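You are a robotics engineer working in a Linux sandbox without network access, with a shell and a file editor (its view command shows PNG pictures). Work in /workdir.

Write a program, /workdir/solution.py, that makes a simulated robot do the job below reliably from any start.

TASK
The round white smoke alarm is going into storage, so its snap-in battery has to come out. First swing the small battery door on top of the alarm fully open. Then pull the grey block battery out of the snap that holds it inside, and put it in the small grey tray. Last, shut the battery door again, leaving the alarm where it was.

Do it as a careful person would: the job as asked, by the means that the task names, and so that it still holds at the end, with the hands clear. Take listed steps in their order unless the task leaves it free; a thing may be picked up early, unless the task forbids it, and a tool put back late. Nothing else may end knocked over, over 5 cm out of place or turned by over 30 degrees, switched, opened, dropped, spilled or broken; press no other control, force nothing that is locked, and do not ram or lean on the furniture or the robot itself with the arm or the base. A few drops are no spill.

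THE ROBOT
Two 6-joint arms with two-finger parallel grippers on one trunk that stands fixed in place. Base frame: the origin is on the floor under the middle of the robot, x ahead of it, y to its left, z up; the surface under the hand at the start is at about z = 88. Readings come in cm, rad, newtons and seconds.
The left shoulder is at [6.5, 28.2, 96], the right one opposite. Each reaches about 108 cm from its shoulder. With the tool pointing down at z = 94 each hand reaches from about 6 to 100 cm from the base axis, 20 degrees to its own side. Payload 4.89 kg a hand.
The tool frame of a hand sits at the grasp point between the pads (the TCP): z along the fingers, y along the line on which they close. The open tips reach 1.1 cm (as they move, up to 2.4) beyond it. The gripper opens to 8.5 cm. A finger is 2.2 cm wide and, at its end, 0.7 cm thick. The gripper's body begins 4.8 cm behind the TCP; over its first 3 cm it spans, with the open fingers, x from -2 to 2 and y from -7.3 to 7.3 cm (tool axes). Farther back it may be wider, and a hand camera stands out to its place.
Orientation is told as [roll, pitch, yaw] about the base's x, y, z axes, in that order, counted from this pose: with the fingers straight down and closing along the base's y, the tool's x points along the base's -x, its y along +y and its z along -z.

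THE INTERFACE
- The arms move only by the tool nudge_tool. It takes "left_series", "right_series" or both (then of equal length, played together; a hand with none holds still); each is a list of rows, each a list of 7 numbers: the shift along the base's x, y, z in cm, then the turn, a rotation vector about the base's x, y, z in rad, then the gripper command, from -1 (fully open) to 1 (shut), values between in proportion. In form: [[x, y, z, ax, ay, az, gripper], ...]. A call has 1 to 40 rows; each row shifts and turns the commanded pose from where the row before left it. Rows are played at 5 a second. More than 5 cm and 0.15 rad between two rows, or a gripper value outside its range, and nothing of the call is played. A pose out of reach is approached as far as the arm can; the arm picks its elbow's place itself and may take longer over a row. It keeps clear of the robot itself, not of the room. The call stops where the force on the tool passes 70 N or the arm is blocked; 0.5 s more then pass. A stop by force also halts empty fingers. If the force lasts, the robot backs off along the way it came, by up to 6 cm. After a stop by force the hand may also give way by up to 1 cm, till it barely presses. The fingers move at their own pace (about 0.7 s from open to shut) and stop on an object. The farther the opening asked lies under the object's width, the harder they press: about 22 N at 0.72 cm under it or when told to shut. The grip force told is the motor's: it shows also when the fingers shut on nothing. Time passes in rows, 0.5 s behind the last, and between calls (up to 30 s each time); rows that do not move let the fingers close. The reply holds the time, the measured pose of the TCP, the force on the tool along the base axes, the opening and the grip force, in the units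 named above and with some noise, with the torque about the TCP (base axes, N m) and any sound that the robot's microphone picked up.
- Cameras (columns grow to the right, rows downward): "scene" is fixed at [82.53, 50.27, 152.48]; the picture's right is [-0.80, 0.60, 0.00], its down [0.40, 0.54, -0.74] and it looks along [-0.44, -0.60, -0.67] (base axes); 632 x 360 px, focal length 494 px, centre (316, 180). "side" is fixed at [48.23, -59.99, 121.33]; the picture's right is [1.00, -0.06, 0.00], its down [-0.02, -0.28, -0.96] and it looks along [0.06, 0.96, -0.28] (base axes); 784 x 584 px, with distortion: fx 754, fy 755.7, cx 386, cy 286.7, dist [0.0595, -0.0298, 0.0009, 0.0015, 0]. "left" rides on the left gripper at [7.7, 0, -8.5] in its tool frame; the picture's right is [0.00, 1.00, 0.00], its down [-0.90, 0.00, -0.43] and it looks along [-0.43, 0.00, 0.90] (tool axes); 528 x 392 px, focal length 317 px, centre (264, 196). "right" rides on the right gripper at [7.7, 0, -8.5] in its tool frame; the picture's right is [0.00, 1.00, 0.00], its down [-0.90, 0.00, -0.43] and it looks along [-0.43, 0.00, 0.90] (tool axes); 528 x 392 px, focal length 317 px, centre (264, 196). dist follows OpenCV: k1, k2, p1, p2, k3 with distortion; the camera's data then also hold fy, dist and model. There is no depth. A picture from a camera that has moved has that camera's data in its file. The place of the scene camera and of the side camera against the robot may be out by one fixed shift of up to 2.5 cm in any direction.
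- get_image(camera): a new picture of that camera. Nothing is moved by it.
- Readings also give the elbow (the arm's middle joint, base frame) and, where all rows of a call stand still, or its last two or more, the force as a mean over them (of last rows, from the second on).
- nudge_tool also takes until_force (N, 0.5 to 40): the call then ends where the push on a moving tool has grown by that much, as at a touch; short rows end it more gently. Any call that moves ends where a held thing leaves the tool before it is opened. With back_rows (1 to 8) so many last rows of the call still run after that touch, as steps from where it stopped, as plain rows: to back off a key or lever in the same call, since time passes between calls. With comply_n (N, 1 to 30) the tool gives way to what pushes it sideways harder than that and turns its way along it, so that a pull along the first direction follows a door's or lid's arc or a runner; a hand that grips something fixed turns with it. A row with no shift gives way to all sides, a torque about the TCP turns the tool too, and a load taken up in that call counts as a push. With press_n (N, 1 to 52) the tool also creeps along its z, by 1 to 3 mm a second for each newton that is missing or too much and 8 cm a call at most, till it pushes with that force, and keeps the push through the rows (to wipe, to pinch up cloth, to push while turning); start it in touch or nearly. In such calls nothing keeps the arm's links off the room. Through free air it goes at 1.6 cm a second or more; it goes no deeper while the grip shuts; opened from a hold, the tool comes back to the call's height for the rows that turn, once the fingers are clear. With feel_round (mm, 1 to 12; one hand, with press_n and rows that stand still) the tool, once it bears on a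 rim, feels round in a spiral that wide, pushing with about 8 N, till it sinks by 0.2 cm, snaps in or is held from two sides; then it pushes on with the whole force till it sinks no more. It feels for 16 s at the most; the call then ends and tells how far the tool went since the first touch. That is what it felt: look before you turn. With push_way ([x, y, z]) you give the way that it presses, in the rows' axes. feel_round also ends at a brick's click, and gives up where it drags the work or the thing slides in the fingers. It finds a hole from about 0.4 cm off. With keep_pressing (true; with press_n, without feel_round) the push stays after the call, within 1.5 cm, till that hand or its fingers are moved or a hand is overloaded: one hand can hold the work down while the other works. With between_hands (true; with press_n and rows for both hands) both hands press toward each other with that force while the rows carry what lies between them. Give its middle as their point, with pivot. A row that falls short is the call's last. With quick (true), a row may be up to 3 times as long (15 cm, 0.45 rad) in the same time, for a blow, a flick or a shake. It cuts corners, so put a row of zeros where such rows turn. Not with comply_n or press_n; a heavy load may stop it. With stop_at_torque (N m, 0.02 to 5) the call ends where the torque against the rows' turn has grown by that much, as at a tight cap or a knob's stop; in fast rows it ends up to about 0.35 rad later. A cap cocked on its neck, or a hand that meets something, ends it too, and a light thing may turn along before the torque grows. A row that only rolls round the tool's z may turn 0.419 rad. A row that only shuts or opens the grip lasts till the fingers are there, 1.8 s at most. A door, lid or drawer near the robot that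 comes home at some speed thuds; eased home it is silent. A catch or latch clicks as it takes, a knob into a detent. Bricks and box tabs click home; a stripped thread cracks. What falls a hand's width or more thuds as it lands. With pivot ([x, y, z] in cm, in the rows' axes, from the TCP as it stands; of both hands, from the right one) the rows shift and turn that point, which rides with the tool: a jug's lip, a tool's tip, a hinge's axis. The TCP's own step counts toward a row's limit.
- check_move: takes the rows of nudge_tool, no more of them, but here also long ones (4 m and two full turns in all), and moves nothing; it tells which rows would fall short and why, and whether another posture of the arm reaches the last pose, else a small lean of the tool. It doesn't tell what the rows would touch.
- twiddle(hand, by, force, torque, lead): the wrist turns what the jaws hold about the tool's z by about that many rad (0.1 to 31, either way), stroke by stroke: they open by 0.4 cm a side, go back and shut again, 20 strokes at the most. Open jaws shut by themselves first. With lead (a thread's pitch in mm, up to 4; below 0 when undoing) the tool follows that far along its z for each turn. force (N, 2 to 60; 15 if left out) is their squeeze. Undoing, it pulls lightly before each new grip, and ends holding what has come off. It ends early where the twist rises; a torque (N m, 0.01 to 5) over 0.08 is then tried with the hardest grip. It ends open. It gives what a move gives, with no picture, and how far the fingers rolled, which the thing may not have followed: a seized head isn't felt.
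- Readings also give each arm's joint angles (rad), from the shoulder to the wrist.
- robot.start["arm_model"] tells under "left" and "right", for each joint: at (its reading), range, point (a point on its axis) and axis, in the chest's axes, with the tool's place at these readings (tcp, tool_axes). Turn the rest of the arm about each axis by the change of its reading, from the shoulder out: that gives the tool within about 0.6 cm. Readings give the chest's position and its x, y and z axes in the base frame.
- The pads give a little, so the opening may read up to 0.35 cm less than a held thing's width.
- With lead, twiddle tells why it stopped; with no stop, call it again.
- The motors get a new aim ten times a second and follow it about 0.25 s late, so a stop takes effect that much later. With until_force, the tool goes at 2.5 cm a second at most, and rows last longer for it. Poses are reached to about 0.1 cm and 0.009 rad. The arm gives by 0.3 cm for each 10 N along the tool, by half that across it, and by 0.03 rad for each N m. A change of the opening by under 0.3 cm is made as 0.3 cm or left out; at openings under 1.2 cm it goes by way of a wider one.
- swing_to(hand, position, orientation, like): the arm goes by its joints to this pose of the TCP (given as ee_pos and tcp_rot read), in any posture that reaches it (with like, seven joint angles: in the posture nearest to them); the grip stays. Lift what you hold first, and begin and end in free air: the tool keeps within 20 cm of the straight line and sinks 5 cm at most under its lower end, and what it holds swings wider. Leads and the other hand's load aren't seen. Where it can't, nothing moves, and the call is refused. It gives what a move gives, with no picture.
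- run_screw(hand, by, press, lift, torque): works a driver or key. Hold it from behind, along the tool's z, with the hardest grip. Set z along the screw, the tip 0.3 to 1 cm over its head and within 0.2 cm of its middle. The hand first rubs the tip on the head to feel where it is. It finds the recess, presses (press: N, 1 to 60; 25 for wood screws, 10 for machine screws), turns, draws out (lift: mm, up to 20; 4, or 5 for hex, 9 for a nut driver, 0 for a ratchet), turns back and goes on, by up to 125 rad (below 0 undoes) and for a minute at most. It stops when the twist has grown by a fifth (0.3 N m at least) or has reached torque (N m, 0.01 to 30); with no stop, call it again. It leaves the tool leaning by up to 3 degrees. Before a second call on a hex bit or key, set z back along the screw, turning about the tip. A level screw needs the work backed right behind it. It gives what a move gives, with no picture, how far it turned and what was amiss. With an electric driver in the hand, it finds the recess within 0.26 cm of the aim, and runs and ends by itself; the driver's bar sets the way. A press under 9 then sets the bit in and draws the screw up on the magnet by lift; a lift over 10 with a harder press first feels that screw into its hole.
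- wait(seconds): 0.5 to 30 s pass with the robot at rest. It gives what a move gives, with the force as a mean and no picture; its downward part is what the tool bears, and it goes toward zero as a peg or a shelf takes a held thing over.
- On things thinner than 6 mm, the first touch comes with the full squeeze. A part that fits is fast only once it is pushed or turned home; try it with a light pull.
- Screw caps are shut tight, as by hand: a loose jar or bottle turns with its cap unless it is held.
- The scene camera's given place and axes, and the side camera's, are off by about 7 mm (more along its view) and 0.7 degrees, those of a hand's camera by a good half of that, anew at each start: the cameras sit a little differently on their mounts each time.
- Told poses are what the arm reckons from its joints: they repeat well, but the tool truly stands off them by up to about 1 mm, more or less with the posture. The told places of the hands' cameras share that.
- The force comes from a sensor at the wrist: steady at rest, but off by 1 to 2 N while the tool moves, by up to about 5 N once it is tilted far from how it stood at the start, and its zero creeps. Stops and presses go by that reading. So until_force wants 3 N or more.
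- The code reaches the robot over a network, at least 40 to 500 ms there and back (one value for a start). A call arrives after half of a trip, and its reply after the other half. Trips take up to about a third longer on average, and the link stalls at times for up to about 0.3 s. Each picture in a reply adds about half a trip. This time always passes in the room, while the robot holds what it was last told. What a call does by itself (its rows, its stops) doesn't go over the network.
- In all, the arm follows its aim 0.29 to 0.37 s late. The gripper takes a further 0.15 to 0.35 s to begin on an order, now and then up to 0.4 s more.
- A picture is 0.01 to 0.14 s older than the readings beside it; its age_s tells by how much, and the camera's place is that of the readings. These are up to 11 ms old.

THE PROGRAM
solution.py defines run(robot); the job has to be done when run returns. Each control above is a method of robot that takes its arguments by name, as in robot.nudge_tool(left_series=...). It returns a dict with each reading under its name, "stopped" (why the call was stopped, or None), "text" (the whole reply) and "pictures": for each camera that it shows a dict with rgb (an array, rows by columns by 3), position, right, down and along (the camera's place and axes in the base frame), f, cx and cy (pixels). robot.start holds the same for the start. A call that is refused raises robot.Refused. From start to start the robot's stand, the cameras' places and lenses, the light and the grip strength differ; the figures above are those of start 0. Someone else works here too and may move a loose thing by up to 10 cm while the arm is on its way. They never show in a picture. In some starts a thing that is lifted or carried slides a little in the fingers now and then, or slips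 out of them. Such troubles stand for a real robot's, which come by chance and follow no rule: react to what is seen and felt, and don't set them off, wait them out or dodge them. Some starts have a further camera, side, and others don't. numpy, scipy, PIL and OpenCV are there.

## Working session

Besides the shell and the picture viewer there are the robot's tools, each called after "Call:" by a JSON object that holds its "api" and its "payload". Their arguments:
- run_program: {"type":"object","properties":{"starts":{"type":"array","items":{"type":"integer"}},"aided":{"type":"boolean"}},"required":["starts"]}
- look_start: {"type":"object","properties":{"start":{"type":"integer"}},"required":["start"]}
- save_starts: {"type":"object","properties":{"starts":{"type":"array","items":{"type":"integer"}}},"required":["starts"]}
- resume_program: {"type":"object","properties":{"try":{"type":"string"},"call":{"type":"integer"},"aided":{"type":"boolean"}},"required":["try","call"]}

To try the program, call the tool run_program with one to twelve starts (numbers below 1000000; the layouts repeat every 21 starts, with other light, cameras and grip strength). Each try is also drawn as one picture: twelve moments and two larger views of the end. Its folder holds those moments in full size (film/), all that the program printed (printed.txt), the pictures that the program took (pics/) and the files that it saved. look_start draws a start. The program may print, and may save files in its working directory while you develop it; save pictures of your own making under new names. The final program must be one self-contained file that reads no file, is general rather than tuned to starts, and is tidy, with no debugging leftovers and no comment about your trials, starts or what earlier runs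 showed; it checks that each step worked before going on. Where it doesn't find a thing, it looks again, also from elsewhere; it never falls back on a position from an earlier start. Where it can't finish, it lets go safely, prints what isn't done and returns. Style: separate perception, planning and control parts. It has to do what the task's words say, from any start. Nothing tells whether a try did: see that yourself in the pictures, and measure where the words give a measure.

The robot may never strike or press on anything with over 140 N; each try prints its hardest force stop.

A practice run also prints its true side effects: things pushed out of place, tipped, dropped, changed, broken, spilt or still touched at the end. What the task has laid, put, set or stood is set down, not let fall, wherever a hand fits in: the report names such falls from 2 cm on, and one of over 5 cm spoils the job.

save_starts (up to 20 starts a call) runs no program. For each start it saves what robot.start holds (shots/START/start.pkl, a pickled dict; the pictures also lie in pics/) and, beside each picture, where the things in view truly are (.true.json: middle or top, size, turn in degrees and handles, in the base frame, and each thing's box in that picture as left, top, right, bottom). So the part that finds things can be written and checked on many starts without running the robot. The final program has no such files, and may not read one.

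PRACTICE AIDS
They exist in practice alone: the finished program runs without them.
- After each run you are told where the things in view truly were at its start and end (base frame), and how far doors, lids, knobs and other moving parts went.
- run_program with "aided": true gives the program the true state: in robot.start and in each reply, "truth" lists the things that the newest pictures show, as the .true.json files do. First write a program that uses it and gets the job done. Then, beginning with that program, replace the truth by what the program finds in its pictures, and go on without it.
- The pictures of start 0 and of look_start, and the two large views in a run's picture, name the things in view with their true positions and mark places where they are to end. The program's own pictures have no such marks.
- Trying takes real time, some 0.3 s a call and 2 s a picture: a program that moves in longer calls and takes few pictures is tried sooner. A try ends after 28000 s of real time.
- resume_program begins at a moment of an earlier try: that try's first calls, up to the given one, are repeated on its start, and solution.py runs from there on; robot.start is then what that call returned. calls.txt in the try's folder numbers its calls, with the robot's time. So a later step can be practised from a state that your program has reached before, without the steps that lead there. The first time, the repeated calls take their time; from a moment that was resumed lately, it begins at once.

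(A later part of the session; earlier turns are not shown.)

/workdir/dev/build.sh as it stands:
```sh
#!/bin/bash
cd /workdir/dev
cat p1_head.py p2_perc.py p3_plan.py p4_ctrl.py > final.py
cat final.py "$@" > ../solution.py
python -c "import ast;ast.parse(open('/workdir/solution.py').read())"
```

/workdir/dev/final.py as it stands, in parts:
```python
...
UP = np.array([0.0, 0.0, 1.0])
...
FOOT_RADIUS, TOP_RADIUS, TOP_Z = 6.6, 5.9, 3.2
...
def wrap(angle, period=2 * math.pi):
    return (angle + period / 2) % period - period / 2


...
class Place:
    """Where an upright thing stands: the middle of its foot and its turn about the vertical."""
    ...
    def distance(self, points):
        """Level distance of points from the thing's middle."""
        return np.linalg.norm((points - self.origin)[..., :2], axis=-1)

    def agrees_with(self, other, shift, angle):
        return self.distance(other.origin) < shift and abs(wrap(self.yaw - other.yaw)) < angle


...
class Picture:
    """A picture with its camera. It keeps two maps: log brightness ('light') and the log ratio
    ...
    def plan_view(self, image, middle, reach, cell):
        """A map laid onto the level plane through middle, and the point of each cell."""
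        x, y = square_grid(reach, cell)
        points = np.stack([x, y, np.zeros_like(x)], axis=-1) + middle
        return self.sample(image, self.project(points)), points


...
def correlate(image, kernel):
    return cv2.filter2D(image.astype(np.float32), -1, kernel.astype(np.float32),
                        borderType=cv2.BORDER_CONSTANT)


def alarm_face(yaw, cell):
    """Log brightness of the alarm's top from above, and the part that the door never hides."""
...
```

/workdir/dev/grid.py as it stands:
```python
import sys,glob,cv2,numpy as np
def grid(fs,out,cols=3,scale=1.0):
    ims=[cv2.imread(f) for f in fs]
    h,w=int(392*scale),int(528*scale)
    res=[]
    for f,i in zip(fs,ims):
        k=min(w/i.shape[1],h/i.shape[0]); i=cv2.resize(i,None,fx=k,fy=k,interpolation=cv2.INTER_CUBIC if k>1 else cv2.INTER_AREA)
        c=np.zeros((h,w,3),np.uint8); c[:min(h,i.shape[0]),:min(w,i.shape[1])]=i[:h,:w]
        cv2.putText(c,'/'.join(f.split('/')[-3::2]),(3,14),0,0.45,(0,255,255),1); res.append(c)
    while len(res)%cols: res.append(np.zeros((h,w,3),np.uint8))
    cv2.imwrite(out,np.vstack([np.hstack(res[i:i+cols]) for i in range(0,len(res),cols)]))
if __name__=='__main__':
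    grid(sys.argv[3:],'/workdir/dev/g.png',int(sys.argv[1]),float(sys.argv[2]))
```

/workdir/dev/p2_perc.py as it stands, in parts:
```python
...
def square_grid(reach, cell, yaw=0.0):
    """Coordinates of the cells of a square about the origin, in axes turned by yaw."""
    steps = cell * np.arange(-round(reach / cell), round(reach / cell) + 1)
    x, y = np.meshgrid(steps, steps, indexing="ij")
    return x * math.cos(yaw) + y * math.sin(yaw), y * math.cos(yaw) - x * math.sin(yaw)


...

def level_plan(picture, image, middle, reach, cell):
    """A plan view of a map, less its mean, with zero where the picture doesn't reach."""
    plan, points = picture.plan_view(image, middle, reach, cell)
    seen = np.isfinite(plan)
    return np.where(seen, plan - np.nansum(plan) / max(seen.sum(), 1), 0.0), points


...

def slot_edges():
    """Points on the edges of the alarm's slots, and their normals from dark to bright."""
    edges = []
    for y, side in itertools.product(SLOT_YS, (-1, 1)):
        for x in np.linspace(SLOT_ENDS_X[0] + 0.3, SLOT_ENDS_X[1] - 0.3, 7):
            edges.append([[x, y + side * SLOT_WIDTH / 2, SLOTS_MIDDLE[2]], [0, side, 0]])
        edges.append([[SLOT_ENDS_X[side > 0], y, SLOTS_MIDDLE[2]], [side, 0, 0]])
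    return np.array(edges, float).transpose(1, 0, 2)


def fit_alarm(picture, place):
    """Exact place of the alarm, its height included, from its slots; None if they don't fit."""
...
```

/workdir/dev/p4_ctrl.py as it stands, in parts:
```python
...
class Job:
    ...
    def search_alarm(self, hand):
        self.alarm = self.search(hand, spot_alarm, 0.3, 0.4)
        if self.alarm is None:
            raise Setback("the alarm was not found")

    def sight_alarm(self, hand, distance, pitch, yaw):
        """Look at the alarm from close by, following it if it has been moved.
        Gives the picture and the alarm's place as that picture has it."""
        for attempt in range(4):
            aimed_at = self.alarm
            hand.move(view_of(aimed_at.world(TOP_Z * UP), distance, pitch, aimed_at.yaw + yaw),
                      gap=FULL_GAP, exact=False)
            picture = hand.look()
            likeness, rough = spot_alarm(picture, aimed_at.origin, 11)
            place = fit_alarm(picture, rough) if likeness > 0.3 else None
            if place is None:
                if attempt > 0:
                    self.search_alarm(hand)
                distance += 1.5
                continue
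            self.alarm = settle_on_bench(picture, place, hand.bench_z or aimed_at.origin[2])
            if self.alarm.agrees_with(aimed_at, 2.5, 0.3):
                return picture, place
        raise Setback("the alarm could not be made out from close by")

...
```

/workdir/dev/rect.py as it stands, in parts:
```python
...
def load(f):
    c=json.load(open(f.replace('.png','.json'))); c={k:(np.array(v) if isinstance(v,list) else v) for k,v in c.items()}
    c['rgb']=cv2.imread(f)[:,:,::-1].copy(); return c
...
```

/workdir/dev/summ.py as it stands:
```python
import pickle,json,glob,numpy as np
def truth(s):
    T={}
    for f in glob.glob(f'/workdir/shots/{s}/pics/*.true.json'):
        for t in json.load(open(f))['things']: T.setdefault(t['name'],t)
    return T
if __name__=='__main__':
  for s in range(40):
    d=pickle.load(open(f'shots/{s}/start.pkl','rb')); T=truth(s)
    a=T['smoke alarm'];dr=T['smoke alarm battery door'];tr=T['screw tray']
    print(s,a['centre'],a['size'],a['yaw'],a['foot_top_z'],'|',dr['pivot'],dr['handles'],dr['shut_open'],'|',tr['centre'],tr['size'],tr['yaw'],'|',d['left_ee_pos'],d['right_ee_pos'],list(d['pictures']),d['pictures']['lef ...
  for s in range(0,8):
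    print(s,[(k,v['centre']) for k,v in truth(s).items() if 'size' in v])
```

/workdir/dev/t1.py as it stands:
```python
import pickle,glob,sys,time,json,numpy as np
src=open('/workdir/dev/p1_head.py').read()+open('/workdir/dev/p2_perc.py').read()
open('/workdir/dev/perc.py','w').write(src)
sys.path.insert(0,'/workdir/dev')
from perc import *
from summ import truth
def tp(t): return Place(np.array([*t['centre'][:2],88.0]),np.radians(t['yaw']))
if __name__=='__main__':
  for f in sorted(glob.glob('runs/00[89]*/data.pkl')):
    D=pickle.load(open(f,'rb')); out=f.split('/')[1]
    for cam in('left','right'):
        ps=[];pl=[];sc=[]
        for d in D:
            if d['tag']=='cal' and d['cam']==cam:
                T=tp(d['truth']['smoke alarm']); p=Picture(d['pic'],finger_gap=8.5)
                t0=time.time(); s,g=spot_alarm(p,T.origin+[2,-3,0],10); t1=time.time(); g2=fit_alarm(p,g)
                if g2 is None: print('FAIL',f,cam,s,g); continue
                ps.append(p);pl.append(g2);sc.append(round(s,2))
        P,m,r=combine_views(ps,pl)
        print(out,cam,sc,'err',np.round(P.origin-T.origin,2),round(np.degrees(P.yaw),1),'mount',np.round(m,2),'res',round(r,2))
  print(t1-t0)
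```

Call:
{"api": "run_program", "payload": {"starts": [12], "aided": true}}

```text
start 12: the program ran to its end; ended at 293 s after 124 calls; force stops 0; side effects: none; picture: runs/010_start12/film.png
truly, at the start (base frame, cm): smoke alarm battery door middle [64.9, 7.0, 92.8], turned to -0.0 degrees (shut 0.0, open 120.0); smoke alarm middle [63.0, 7.0, 90.5], turned 0.0 degrees; screw tray middle [57.0, -11.0, 89.5], turned 0.0 degrees; laser measure clear key middle [68.3, 39.7, 91.3], slid to -0.0 (shut 0.0, open 0.4); voltage tester power key middle [67.5, 25.7, 91.1], slid to -0.0 (shut 0.0, open 0.4); laser measure measure key middle [70.6, 39.2, 91.3], slid to -0.0 (shut 0.0, open 0.4); voltage tester middle [70.7, 26.3, 89.3], turned -80.0 degrees; driver clutch middle [76.5, -35.0, 111.9], turned to 120.0 degrees (shut 0.0, open 120.0); driver direction switch middle [76.8, -30.7, 104.9], slid to 0.0 (shut 0.0, open 0.8); laser measure middle [72.0, 39.0, 89.4], turned -100.0 degrees; cordless driver middle [76.9, -32.8, 101.7], turned 170.0 degrees; driver trigger middle [76.8, -33.2, 103.1], slid to -0.0 (shut 0.0, open 0.8); vise jaw middle [44.5, 52.0, 97.0], slid to 0.0 (shut 0.0, open 6.6); cross head screwdriver middle [63.0, -38.0, 89.4], turned 3.0 degrees; driver chuck middle [75.0, -43.1, 107.9], turned to 0.0 degrees (shut 0.0, open 360.0); plinth block middle [70.0, 58.0, 92.0], turned 85.0 degrees
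truly, at the end (base frame, cm): smoke alarm battery door middle [64.9, 7.0, 92.8], turned to -0.0 degrees (shut 0.0, open 120.0); smoke alarm middle [63.0, 7.0, 90.5], turned 0.0 degrees; screw tray middle [57.0, -11.0, 89.5], turned 0.0 degrees; smoke alarm test key middle [61.8, 3.6, 91.6], slid to -0.0 (shut 0.0, open 0.4); driver clutch middle [76.5, -35.0, 111.9], turned to 120.0 degrees (shut 0.0, open 120.0); driver direction switch middle [76.8, -30.7, 104.9], slid to 0.0 (shut 0.0, open 0.8); cordless driver middle [76.9, -32.8, 101.7], turned 170.0 degrees; driver trigger middle [76.8, -33.2, 103.1], slid to -0.0 (shut 0.0, open 0.8); voltage tester power key middle [67.5, 25.7, 91.1], slid to -0.0 (shut 0.0, open 0.4); cross head screwdriver middle [63.0, -38.0, 89.4], turned 3.0 degrees; driver chuck middle [75.0, -43.1, 107.9], turned to 0.0 degrees (shut 0.0, open 360.0); voltage tester middle [70.7, 26.3, 89.3], turned -80.0 degrees; battery charger middle [89.0, 6.0, 90.5], turned -90.0 degrees; stud finder power key middle [85.2, -13.8, 91.5], slid to -0.0 (shut 0.0, open 0.4); battery pack middle [77.0, -32.0, 90.3], turned 170.0 degrees; pack a release key middle [76.1, -37.4, 90.7], slid to -0.0 (shut 0.0, open 0.4)
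truly, parts that move: smoke alarm battery door turns from 0 (shut) to 120 (open) degrees: -0 at the start, -0 to -0 on the way, -0 at the end; laser measure clear key slides from 0 (shut) to 4 (open) mm: -0 at the start, -0 to -0 on the way, -0 at the end; voltage tester power key slides from 0 (shut) to 4 (open) mm: -0 at the start, -0 to -0 on the way, -0 at the end; laser measure measure key slides from 0 (shut) to 4 (open) mm: -0 at the start, -0 to -0 on the way, -0 at the end; driver clutch turns from 0 (shut) to 120 (open) degrees: 120 at the start, 120 to 120 on the way, 120 at the end; driver direction switch slides from 0 (shut) to 8 (open) mm: 0 at the start, 0 to 0 on the way, 0 at the end; driver trigger slides from 0 (shut) to 8 (open) mm: -0 at the start, -0 to -0 on the way, -0 at the end; vise jaw slides from 0 (shut) to 66 (open) mm: 0 at the start, 0 to 0 on the way, 0 at the end
Setback: the alarm could not be made out from close by.
Setback: the alarm could not be made out from close by.
Setback: the alarm could not be made out from close by.
Setback: the alarm could not be made out from close by.
Not done: open the battery door; put the battery in the tray; shut the battery door.
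```

```bash
cd /workdir && head -40 runs/010_start12/log.txt | cut -c1-200
```

```text
1 t=2.1 left p=[50.04, 32.02, 120.0] r=[0.0, 0.003, 0.0] F=[-0.4, -0.1, 0.1] gap=8.53 gf=0.0 door=-0.0 A=[63.0, 7.0, 90.5] 0.0 0 B=None None None  
2 t=3.9 right p=[47.99, -22.01, 120.04] r=[0.0, 0.0, 0.0] F=[0.3, -0.1, 0.6] gap=8.53 gf=0.0 door=-0.0 A=[63.0, 7.0, 90.5] 0.0 0 B=None None None  
3 t=5.4 left p=[49.94, 31.97, 120.02] r=[0.0, 0.003, 0.0] F=[0.3, 0.2, -0.4] gap=8.53 gf=0.0 door=-0.0 A=[63.0, 7.0, 90.5] 0.0 0 B=None None None  
4 PIC scene
    spot_alarm 0.72 P([60.65  5.55 88.  ],0.0)
5 t=11.7 left p=[59.45, 5.53, 119.21] r=[0.0, 0.293, 0.0] F=[0.0, 0.8, 0.3] gap=8.53 gf=0.1 door=-0.0 A=[63.0, 7.0, 90.5] 0.0 0 B=None None None  
6 PIC left
    spot_alarm 0.42 P([62.3   7.05 88.  ],0.0)
7 t=15.6 left p=[62.03, 7.12, 101.75] r=[0.002, 0.103, -0.002] F=[-0.6, 0.3, 0.4] gap=8.53 gf=0.0 door=-0.0 A=[63.0, 7.0, 90.5] 0.0 0 B=None None None  
8 PIC left
    spot_alarm 0.45 P([62.45  7.05 88.  ],0.0)
    fit_alarm P([62.35  7.08 88.17],-0.3)
9 t=19.4 left p=[59.82, 4.91, 101.21] r=[-0.005, -0.2, 0.696] F=[0.0, -0.2, 0.2] gap=8.53 gf=0.1 door=-0.0 A=[63.0, 7.0, 90.5] 0.0 0 B=None None None  
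10 PIC left
    spot_alarm 0.42 P([62.38  6.79 88.  ],0.0)
    fit_alarm P([62.42  6.73 87.92],-0.4)
11 t=24.6 left p=[60.62, 9.52, 101.22] r=[0.0, -0.201, -1.007] F=[-0.2, -0.2, -0.6] gap=8.53 gf=0.0 door=-0.0 A=[63.0, 7.0, 90.5] 0.0 0 B=None None None  
12 PIC left
    spot_alarm 0.52 P([62.54  7.44 88.  ],0.0)
    fit_alarm P([62.68  7.42 87.88],-0.2)
13 t=28.9 left p=[56.47, 7.55, 99.77] r=[0.002, -0.499, -0.002] F=[0.4, -0.2, -0.3] gap=8.53 gf=0.0 door=-0.0 A=[63.0, 7.0, 90.5] 0.0 0 B=None None None  
14 PIC left
    spot_alarm 0.32 P([66.56 -1.22 88.  ],168.0)
    fit_alarm None
15 t=31.7 left p=[55.26, 7.5, 100.58] r=[0.003, -0.499, -0.002] F=[0.7, 0.0, -0.4] gap=8.53 gf=0.0 door=-0.0 A=[63.0, 7.0, 90.5] 0.0 0 B=None None None  
16 PIC left
    spot_alarm 0.32 P([66.56 -2.42 88.  ],176.0)
    fit_alarm None
17 t=35.1 left p=[53.34, 7.51, 104.11] r=[0.003, -0.499, -0.002] F=[0.4, -0.3, -0.5] gap=8.53 gf=0.2 door=-0.0 A=[63.0, 7.0, 90.5] 0.0 0 B=None None None  
18 t=38.5 left p=[49.97, 31.99, 120.01] r=[-0.008, 0.0, 0.002] F=[0.1, -0.1, -0.6] gap=8.53 gf=0.1 door=-0.0 A=[63.0, 7.0, 90.5] 0.0 0 B=None None None  
19 PIC scene
    spot_alarm 0.72 P([60.65  5.55 88.  ],0.0)
20 t=44.5 left p=[59.47, 5.6, 119.15] r=[0.002, 0.297, 0.0] F=[0.2, 0.2, 0.7] gap=8.53 gf=0.1 door=-0.0 A=[63.0, 7.0, 90.5] 0.0 0 B=None None None  
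21 PIC left
    spot_alarm 0.43 P([62.3   7.05 88.  ],0.0)
22 t=48.5 left p=[53.73, 7.04, 101.58] r=[0.005, -0.496, -0.002] F=[0.3, -0.4, 0.4] gap=8.53 gf=0.1 door=-0.0 A=[63.0, 7.0, 90.5] 0.0 0 B=None None None  
23 PIC left
    spot_alarm 0.32 P([66.8 -3.3 88. ],176.0)
    fit_alarm None
24 t=52.0 left p=[51.82, 7.05, 105.11] r=[0.005, -0.496, -0.002] F=[0.8, 0.1, -0.6] gap=8.53 gf=0.0 door=-0.0 A=[63.0, 7.0, 90.5] 0.0 0 B=None None None  
```

```bash
cd /workdir && python dev/grid.py 3 1.0 runs/010_start12/pics/00[68]_left.png runs/010_start12/pics/014_left.png
```

```text
[ WARN:0@0.015] global loadsave.cpp:275 findDecoder imread_('runs/010_start12/pics/014_left.png'): can't open/read file: check file path/integrity
Traceback (most recent call last):
  File "/workdir/dev/grid.py", line 13, in <module>
    grid(sys.argv[3:],'/workdir/dev/g.png',int(sys.argv[1]),float(sys.argv[2]))
    ~~~~^^^^^^^^^^^^^^^^^^^^^^^^^^^^^^^^^^^^^^^^^^^^^^^^^^^^^^^^^^^^^^^^^^^^^^^
  File "/workdir/dev/grid.py", line 7, in grid
    k=min(w/i.shape[1],h/i.shape[0]); i=cv2.resize(i,None,fx=k,fy=k,interpolation=cv2.INTER_CUBIC if k>1 else cv2.INTER_AREA)
            ^^^^^^^
AttributeError: 'NoneType' object has no attribute 'shape'
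```

View /workdir/dev/g.png

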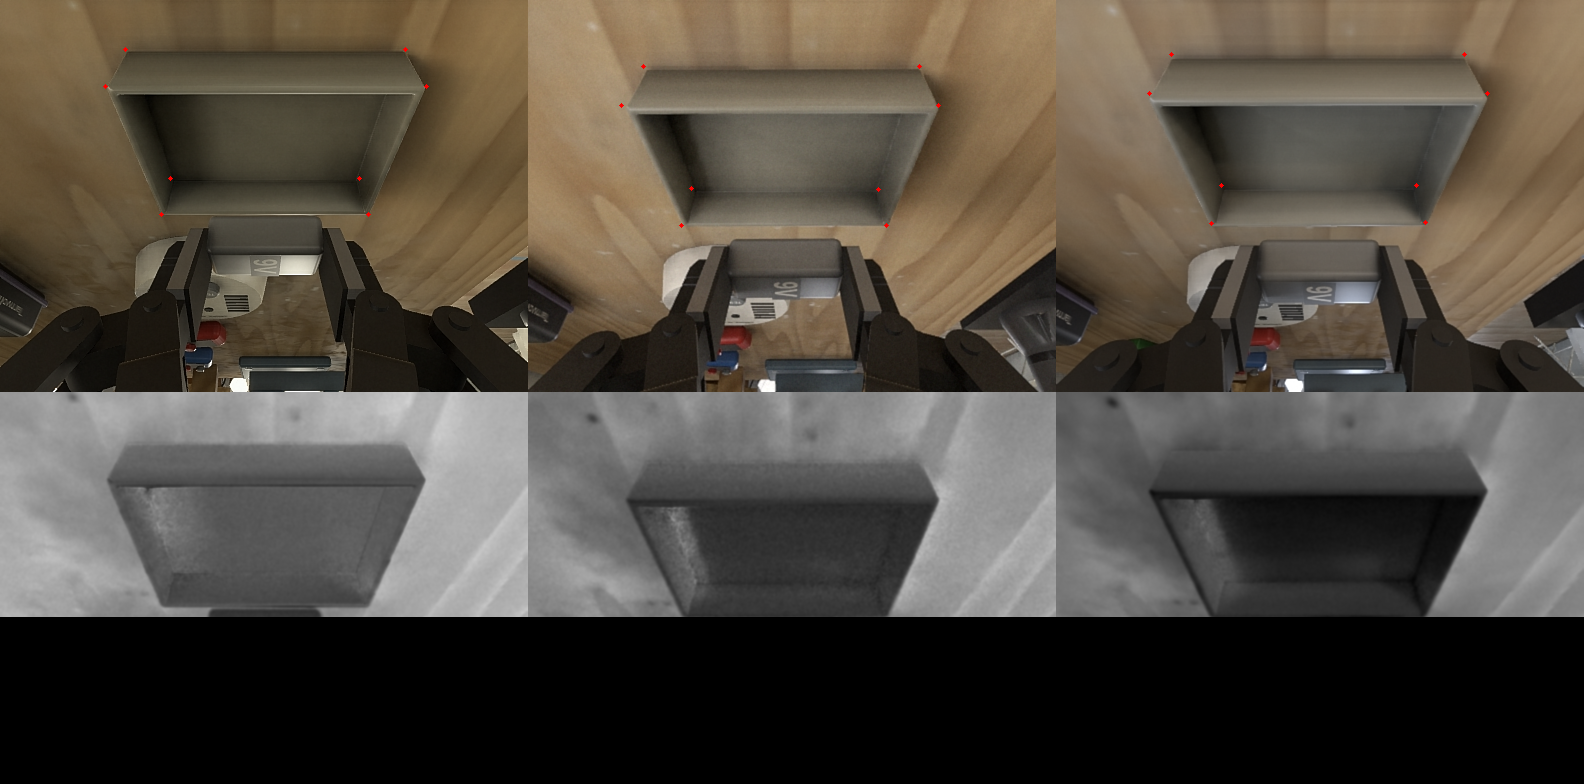

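```bash
cd /workdir && ls runs/010_start12/pics | head -30 | tr '\n' ' '; python dev/grid.py 3 1.0 $(ls runs/010_start12/pics/*_left.png | sed -n '2p;3p;6p')
```

```text
000_left.json 000_left.png 000_right.json 000_right.png 000_scene.json 000_scene.png 000_side.json 000_side.png 005_scene.json 005_scene.png 008_left.json 008_left.png 010_left.json 010_left.png 013_left.json 013_left.png 016_left.json 016_left.png 018_left.json 018_left.png 021_left.json 021_left.png 025_scene.json 025_scene.png 028_left.json 028_left.png 030_left.json 030_left.png 034_scene.json 034_scene.png 
```

View /workdir/dev/g.png

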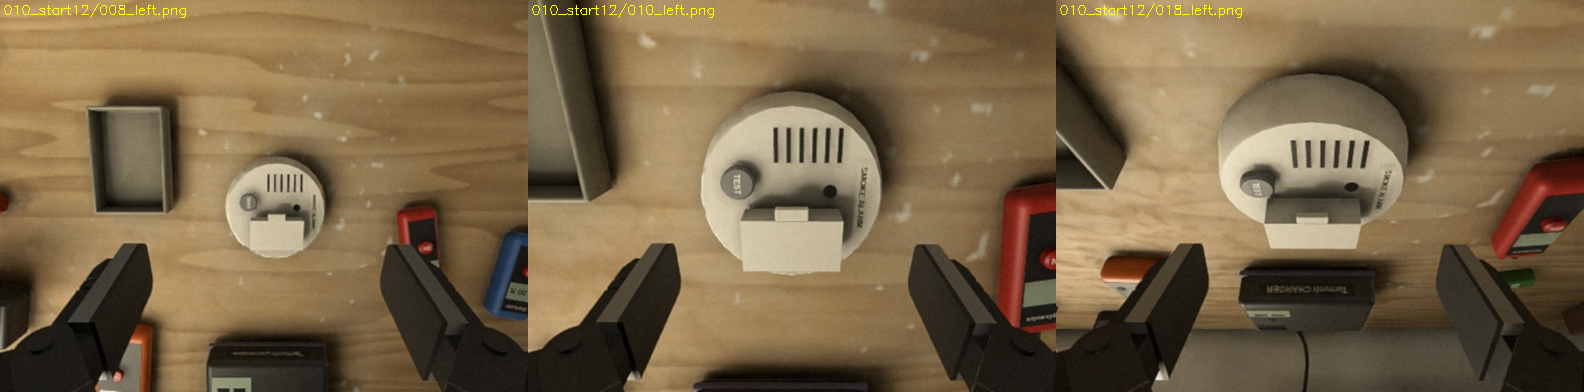

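```bash
cd /workdir && cat > dev/t6.py <<'EOF'
from t1 import *
from multiprocessing import Pool
cv2.setNumThreads(1)
def spot(picture, near, reach, sig, T, cell=0.15):
    area = (near + TOP_Z * UP, reach + FOOT_RADIUS, cell)
    raw,points = picture.plan_view(picture.light,*area); seen=np.isfinite(raw); raw=np.nan_to_num(raw)
    bl=lambda im,s:cv2.GaussianBlur(im.astype(np.float32),(0,0),s)
    plan=np.where(seen,bl(raw,.5)/np.maximum(bl(seen,.5),1e-3)-bl(raw,sig/cell)/np.maximum(bl(seen,sig/cell),1e-3),0)
    near_true=T.distance(points)<4.5
    tr=fp=0; 
    for yaw in np.radians(np.arange(0, 360, 8)):
        face, mask = alarm_face(yaw, cell); face=face-bl(face,sig/cell)
        face = (face - face[mask].mean()) * mask
        weight = mask / mask.sum()
        spread = correlate(plan ** 2, weight) - correlate(plan, weight) ** 2
        L = correlate(plan, face * weight) / np.sqrt((np.maximum(spread, 0.0) + 0.002) * (face ** 2 * weight).sum())
        if abs(wrap(yaw))<0.1: tr=max(tr,L[near_true].max()); fp=max(fp,L[~near_true].max())
        elif abs(wrap(yaw))<0.45: fp=max(fp,L[~near_true].max())
        else: fp=max(fp,L.max())
    return tr,fp
items=[]
for s in range(0,40,2):
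    items.append(('scene',s))
for f in sorted(glob.glob('runs/00[89]*/data.pkl')): items.append(('run',f))
items.append(('new','runs/010_start12/pics.pkl'))
def one(it):
    res=[]
    if it[0]=='scene':
        d=pickle.load(open(f'shots/{it[1]}/start.pkl','rb')); L=[('scene',Picture(d['pictures']['scene']),tp(truth(it[1])['smoke alarm']),22)]
    elif it[0]=='run':
        D=pickle.load(open(it[1],'rb')); L=[('close',Picture(d['pic'],finger_gap=8.5),tp(d['truth']['smoke alarm']),9) for d in D if d['tag'] in('cal','openside')][1::2]
    else:
        D=pickle.load(open(it[1],'rb')); L=[('new',Picture(d['pic'],finger_gap=8.5),tp(d['truth']['smoke alarm']),11) for d in D[1:7]]
    return [(k,[spot(p,T.origin,r,sig,T) for sig in(0.4,0.8,1.6)]) for k,p,T,r in L]
if __name__=='__main__':
    R={}
    with Pool(2) as P:
        for o in P.imap(one,items):
            for k,v in o: R.setdefault(k,[]).append(v)
    for k,v in R.items():
        v=np.array(v); print(k,len(v),'true min',v[...,0].min(0).round(2),'med',np.median(v[...,0],0).round(2),'fp max',v[...,1].max(0).round(2),'min margin',(v[...,0]-v[...,1]).min(0).round(2))
    print(np.array(R['new']).round(2).reshape(6,-1))
EOF
time python dev/t6.py
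```

```text
scene 20 true min [0.54 0.53 0.5 ] med [0.72 0.72 0.69] fp max [0.74 0.66 0.62] min margin [0.01 0.09 0.09]
close 44 true min [0.57 0.63 0.64] med [0.74 0.73 0.75] fp max [0.76 0.67 0.67] min margin [0.02 0.08 0.09]
new 6 true min [0.6  0.6  0.54] med [0.74 0.72 0.68] fp max [0.71 0.58 0.51] min margin [0.1  0.14 0.13]
[[0.6  0.49 0.6  0.38 0.54 0.41]
 [0.76 0.6  0.72 0.5  0.67 0.43]
 [0.82 0.71 0.78 0.58 0.72 0.48]
 [0.71 0.6  0.67 0.53 0.67 0.46]
 [0.71 0.62 0.72 0.56 0.69 0.5 ]
 [0.76 0.6  0.75 0.56 0.72 0.51]]
real	1m22.524s
user	2m32.491s
sys	0m3.568s
```

```bash
cd /workdir && python - <<'EOF'
s=open('dev/p2_perc.py').read()
a=s.index('def level_plan'); b=s.index('def slot_edges')
s=s[:a]+'''def mean_around(plan, kernel):
    """Weighted mean of the seen cells of a plan view round each cell."""
    share = correlate(np.isfinite(plan), kernel / kernel.sum())
    return correlate(np.nan_to_num(plan), kernel / kernel.sum()) / np.maximum(share, 1e-3)


def fine_detail(plan, cell):
    """A plan view without what varies slowly, such as shadows; zero where it is unseen."""
    radius = np.hypot(*square_grid(2.5, cell))
    fine, broad = (mean_around(plan, np.exp(-0.5 * (radius / s) ** 2)) for s in (cell / 2, 1.0))
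    return np.where(np.isfinite(plan), fine - broad, 0.0)


def spot_alarm(picture, near, reach, cell=0.15):
    """Rough place of the alarm within reach of a point on the bench: (likeness, place).
    The pattern of its top is matched, and counts for more where it lies on a grey disc."""
    area = (near + TOP_Z * UP, reach + FOOT_RADIUS, cell)
    warmth, points = picture.plan_view(picture.warmth, *area)
    radius = np.hypot(*square_grid(FOOT_RADIUS + 3, cell))
    greyness = (mean_around(warmth, np.abs(radius - FOOT_RADIUS - 2) < 1)
                - mean_around(warmth, radius < TOP_RADIUS - 1))
    credit = np.interp(greyness, [0.0, 0.2], [0.6, 1.0])
    plan = fine_detail(picture.plan_view(picture.light, *area)[0], cell)
    best = (0.0, None)
    for yaw in np.radians(np.arange(0, 360, 8)):
        face, mask = alarm_face(yaw, cell)
        face, weight = fine_detail(face, cell), mask / mask.sum()
        likeness = credit * correlate(plan, face * weight) / np.sqrt(
            (correlate(plan ** 2, weight) + 0.002) * (face ** 2 * weight).sum())
        peak = np.unravel_index(likeness.argmax(), likeness.shape)
        if likeness[peak] > best[0]:
            best = (float(likeness[peak]), Place(points[peak] - TOP_Z * UP, wrap(yaw)))
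    return best


'''+s[b:]
open('dev/p2_perc.py','w').write(s)
EOF
cat > dev/t6.py <<'EOF'
from t1 import *
from multiprocessing import Pool
cv2.setNumThreads(1)
items=[('scene',s) for s in range(40)]+[('run',f) for f in sorted(glob.glob('runs/00[89]*/data.pkl'))]+[('new','runs/010_start12/pics.pkl')]
def one(it):
    if it[0]=='scene':
        d=pickle.load(open(f'shots/{it[1]}/start.pkl','rb')); T=tp(truth(it[1])['smoke alarm']); L=[('scene',Picture(d['pictures']['scene']),T,30),('starthand',Picture(d['pictures']['right' if it[1]%2 else 'left'],finger_gap=8.5),T,30)]
    elif it[0]=='run':
        D=pickle.load(open(it[1],'rb')); L=[('close',Picture(d['pic'],finger_gap=8.5),tp(d['truth']['smoke alarm']),11) for d in D if d['tag'] in('cal','openside','open','shutside')]
    else:
        D=pickle.load(open(it[1],'rb')); L=[('new',Picture(d['pic'],finger_gap=8.5),tp(d['truth']['smoke alarm']),11) for d in D[1:7]]
    res=[]
    for k,p,T,r in L:
        s,g=spot_alarm(p,T.origin,r); ok=g.agrees_with(T,5,0.2)
        res.append((k+(' ok' if ok else ' WRONG'),s))
        if k in('close','new'): res.append((k+(' fit' if fit_alarm(p,g) else ' NOFIT'),s))
    return res
if __name__=='__main__':
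    R={}
    with Pool(2) as P:
        for o in P.imap(one,items):
            for k,v in o: R.setdefault(k,[]).append(v)
    for k,v in R.items(): print(k,len(v),np.percentile(v,[0,10,50,90,100]).round(2))
EOF
time python dev/t6.py
```

```text
scene ok 40 [0.53 0.63 0.74 0.79 0.81]
starthand ok 26 [0.44 0.51 0.69 0.77 0.84]
starthand WRONG 14 [0.26 0.27 0.32 0.38 0.43]
close ok 121 [0.62 0.68 0.74 0.82 0.88]
close fit 121 [0.62 0.68 0.74 0.82 0.88]
new ok 6 [0.61 0.64 0.72 0.75 0.76]
new fit 6 [0.61 0.64 0.72 0.75 0.76]
real	2m12.488s
user	4m15.412s
sys	0m1.371s
```

```bash
cd /workdir && sed -i 's/self.search(hand, spot_alarm, 0.3, 0.4)/self.search(hand, spot_alarm, 0.35, 0.46)/; s/if likeness > 0.3 else None/if likeness > 0.45 else None/' dev/p4_ctrl.py && dev/build.sh logwrap.py
```

```text
(no output)
```

Call:
{"api": "run_program", "payload": {"starts": [12], "aided": true}}

```text
start 12: the program ran to its end; ended at 280 s after 122 calls; force stops 0; side effects: none; picture: runs/011_start12/film.png
truly, at the start (base frame, cm): smoke alarm battery door middle [64.9, 7.0, 92.8], turned to -0.0 degrees (shut 0.0, open 120.0); smoke alarm middle [63.0, 7.0, 90.5], turned 0.0 degrees; screw tray middle [57.0, -11.0, 89.5], turned 0.0 degrees; laser measure clear key middle [68.3, 39.7, 91.3], slid to -0.0 (shut 0.0, open 0.4); voltage tester power key middle [67.5, 25.7, 91.1], slid to -0.0 (shut 0.0, open 0.4); laser measure measure key middle [70.6, 39.2, 91.3], slid to -0.0 (shut 0.0, open 0.4); voltage tester middle [70.7, 26.3, 89.3], turned -80.0 degrees; driver clutch middle [76.5, -35.0, 111.9], turned to 120.0 degrees (shut 0.0, open 120.0); driver direction switch middle [76.8, -30.7, 104.9], slid to 0.0 (shut 0.0, open 0.8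); laser measure middle [72.0, 39.0, 89.4], turned -100.0 degrees; cordless driver middle [76.9, -32.8, 101.7], turned 170.0 degrees; driver trigger middle [76.8, -33.2, 103.1], slid to -0.0 (shut 0.0, open 0.8); vise jaw middle [44.5, 52.0, 97.0], slid to 0.0 (shut 0.0, open 6.6); cross head screwdriver middle [63.0, -38.0, 89.4], turned 3.0 degrees; driver chuck middle [75.0, -43.1, 107.9], turned to 0.0 degrees (shut 0.0, open 360.0); plinth block middle [70.0, 58.0, 92.0], turned 85.0 degrees
truly, at the end (base frame, cm): smoke alarm battery door middle [64.7, 6.9, 92.8], turned to -0.0 degrees (shut 0.0, open 120.0); smoke alarm middle [62.8, 7.0, 90.5], turned -1.0 degrees; old nine volt battery middle [56.9, -10.6, 89.2], turned 90.0 degrees; screw tray middle [57.0, -11.0, 89.5], turned 0.0 degrees; vise jaw middle [44.5, 52.0, 97.0], slid to 0.0 (shut 0.0, open 6.6); driver clutch middle [76.5, -35.0, 111.9], turned to 120.0 degrees (shut 0.0, open 120.0); driver direction switch middle [76.8, -30.7, 104.9], slid to 0.0 (shut 0.0, open 0.8); voltage tester power key middle [67.5, 25.7, 91.1], slid to -0.0 (shut 0.0, open 0.4); cordless driver middle [76.9, -32.8, 101.7], turned 170.0 degrees; laser measure clear key middle [68.3, 39.7, 91.3], slid to -0.0 (shut 0.0, open 0.4); driver trigger middle [76.8, -33.2, 103.1], slid to -0.0 (shut 0.0, open 0.8); cross head screwdriver middle [63.0, -38.0, 89.4], turned 3.0 degrees; laser measure measure key middle [70.6, 39.2, 91.3], slid to -0.0 (shut 0.0, open 0.4); driver chuck middle [75.0, -43.1, 107.9], turned to 0.0 degrees (shut 0.0, open 360.0); voltage tester middle [70.7, 26.3, 89.3], turned -80.0 degrees; laser measure middle [72.0, 39.0, 89.4], turned -100.0 degrees
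truly, parts that move: smoke alarm battery door turns from 0 (shut) to 120 (open) degrees: -0 at the start, -0 to 120 on the way, -0 at the end; laser measure clear key slides from 0 (shut) to 4 (open) mm: -0 at the start, -0 to -0 on the way, -0 at the end; voltage tester power key slides from 0 (shut) to 4 (open) mm: -0 at the start, -0 to -0 on the way, -0 at the end; laser measure measure key slides from 0 (shut) to 4 (open) mm: -0 at the start, -0 to -0 on the way, -0 at the end; driver clutch turns from 0 (shut) to 120 (open) degrees: 120 at the start, 120 to 120 on the way, 120 at the end; driver direction switch slides from 0 (shut) to 8 (open) mm: 0 at the start, 0 to 0 on the way, 0 at the end; driver trigger slides from 0 (shut) to 8 (open) mm: -0 at the start, -0 to -0 on the way, -0 at the end; vise jaw slides from 0 (shut) to 66 (open) mm: 0 at the start, 0 to 0 on the way, 0 at the end
Done: the battery is in the tray and the door is shut.
```

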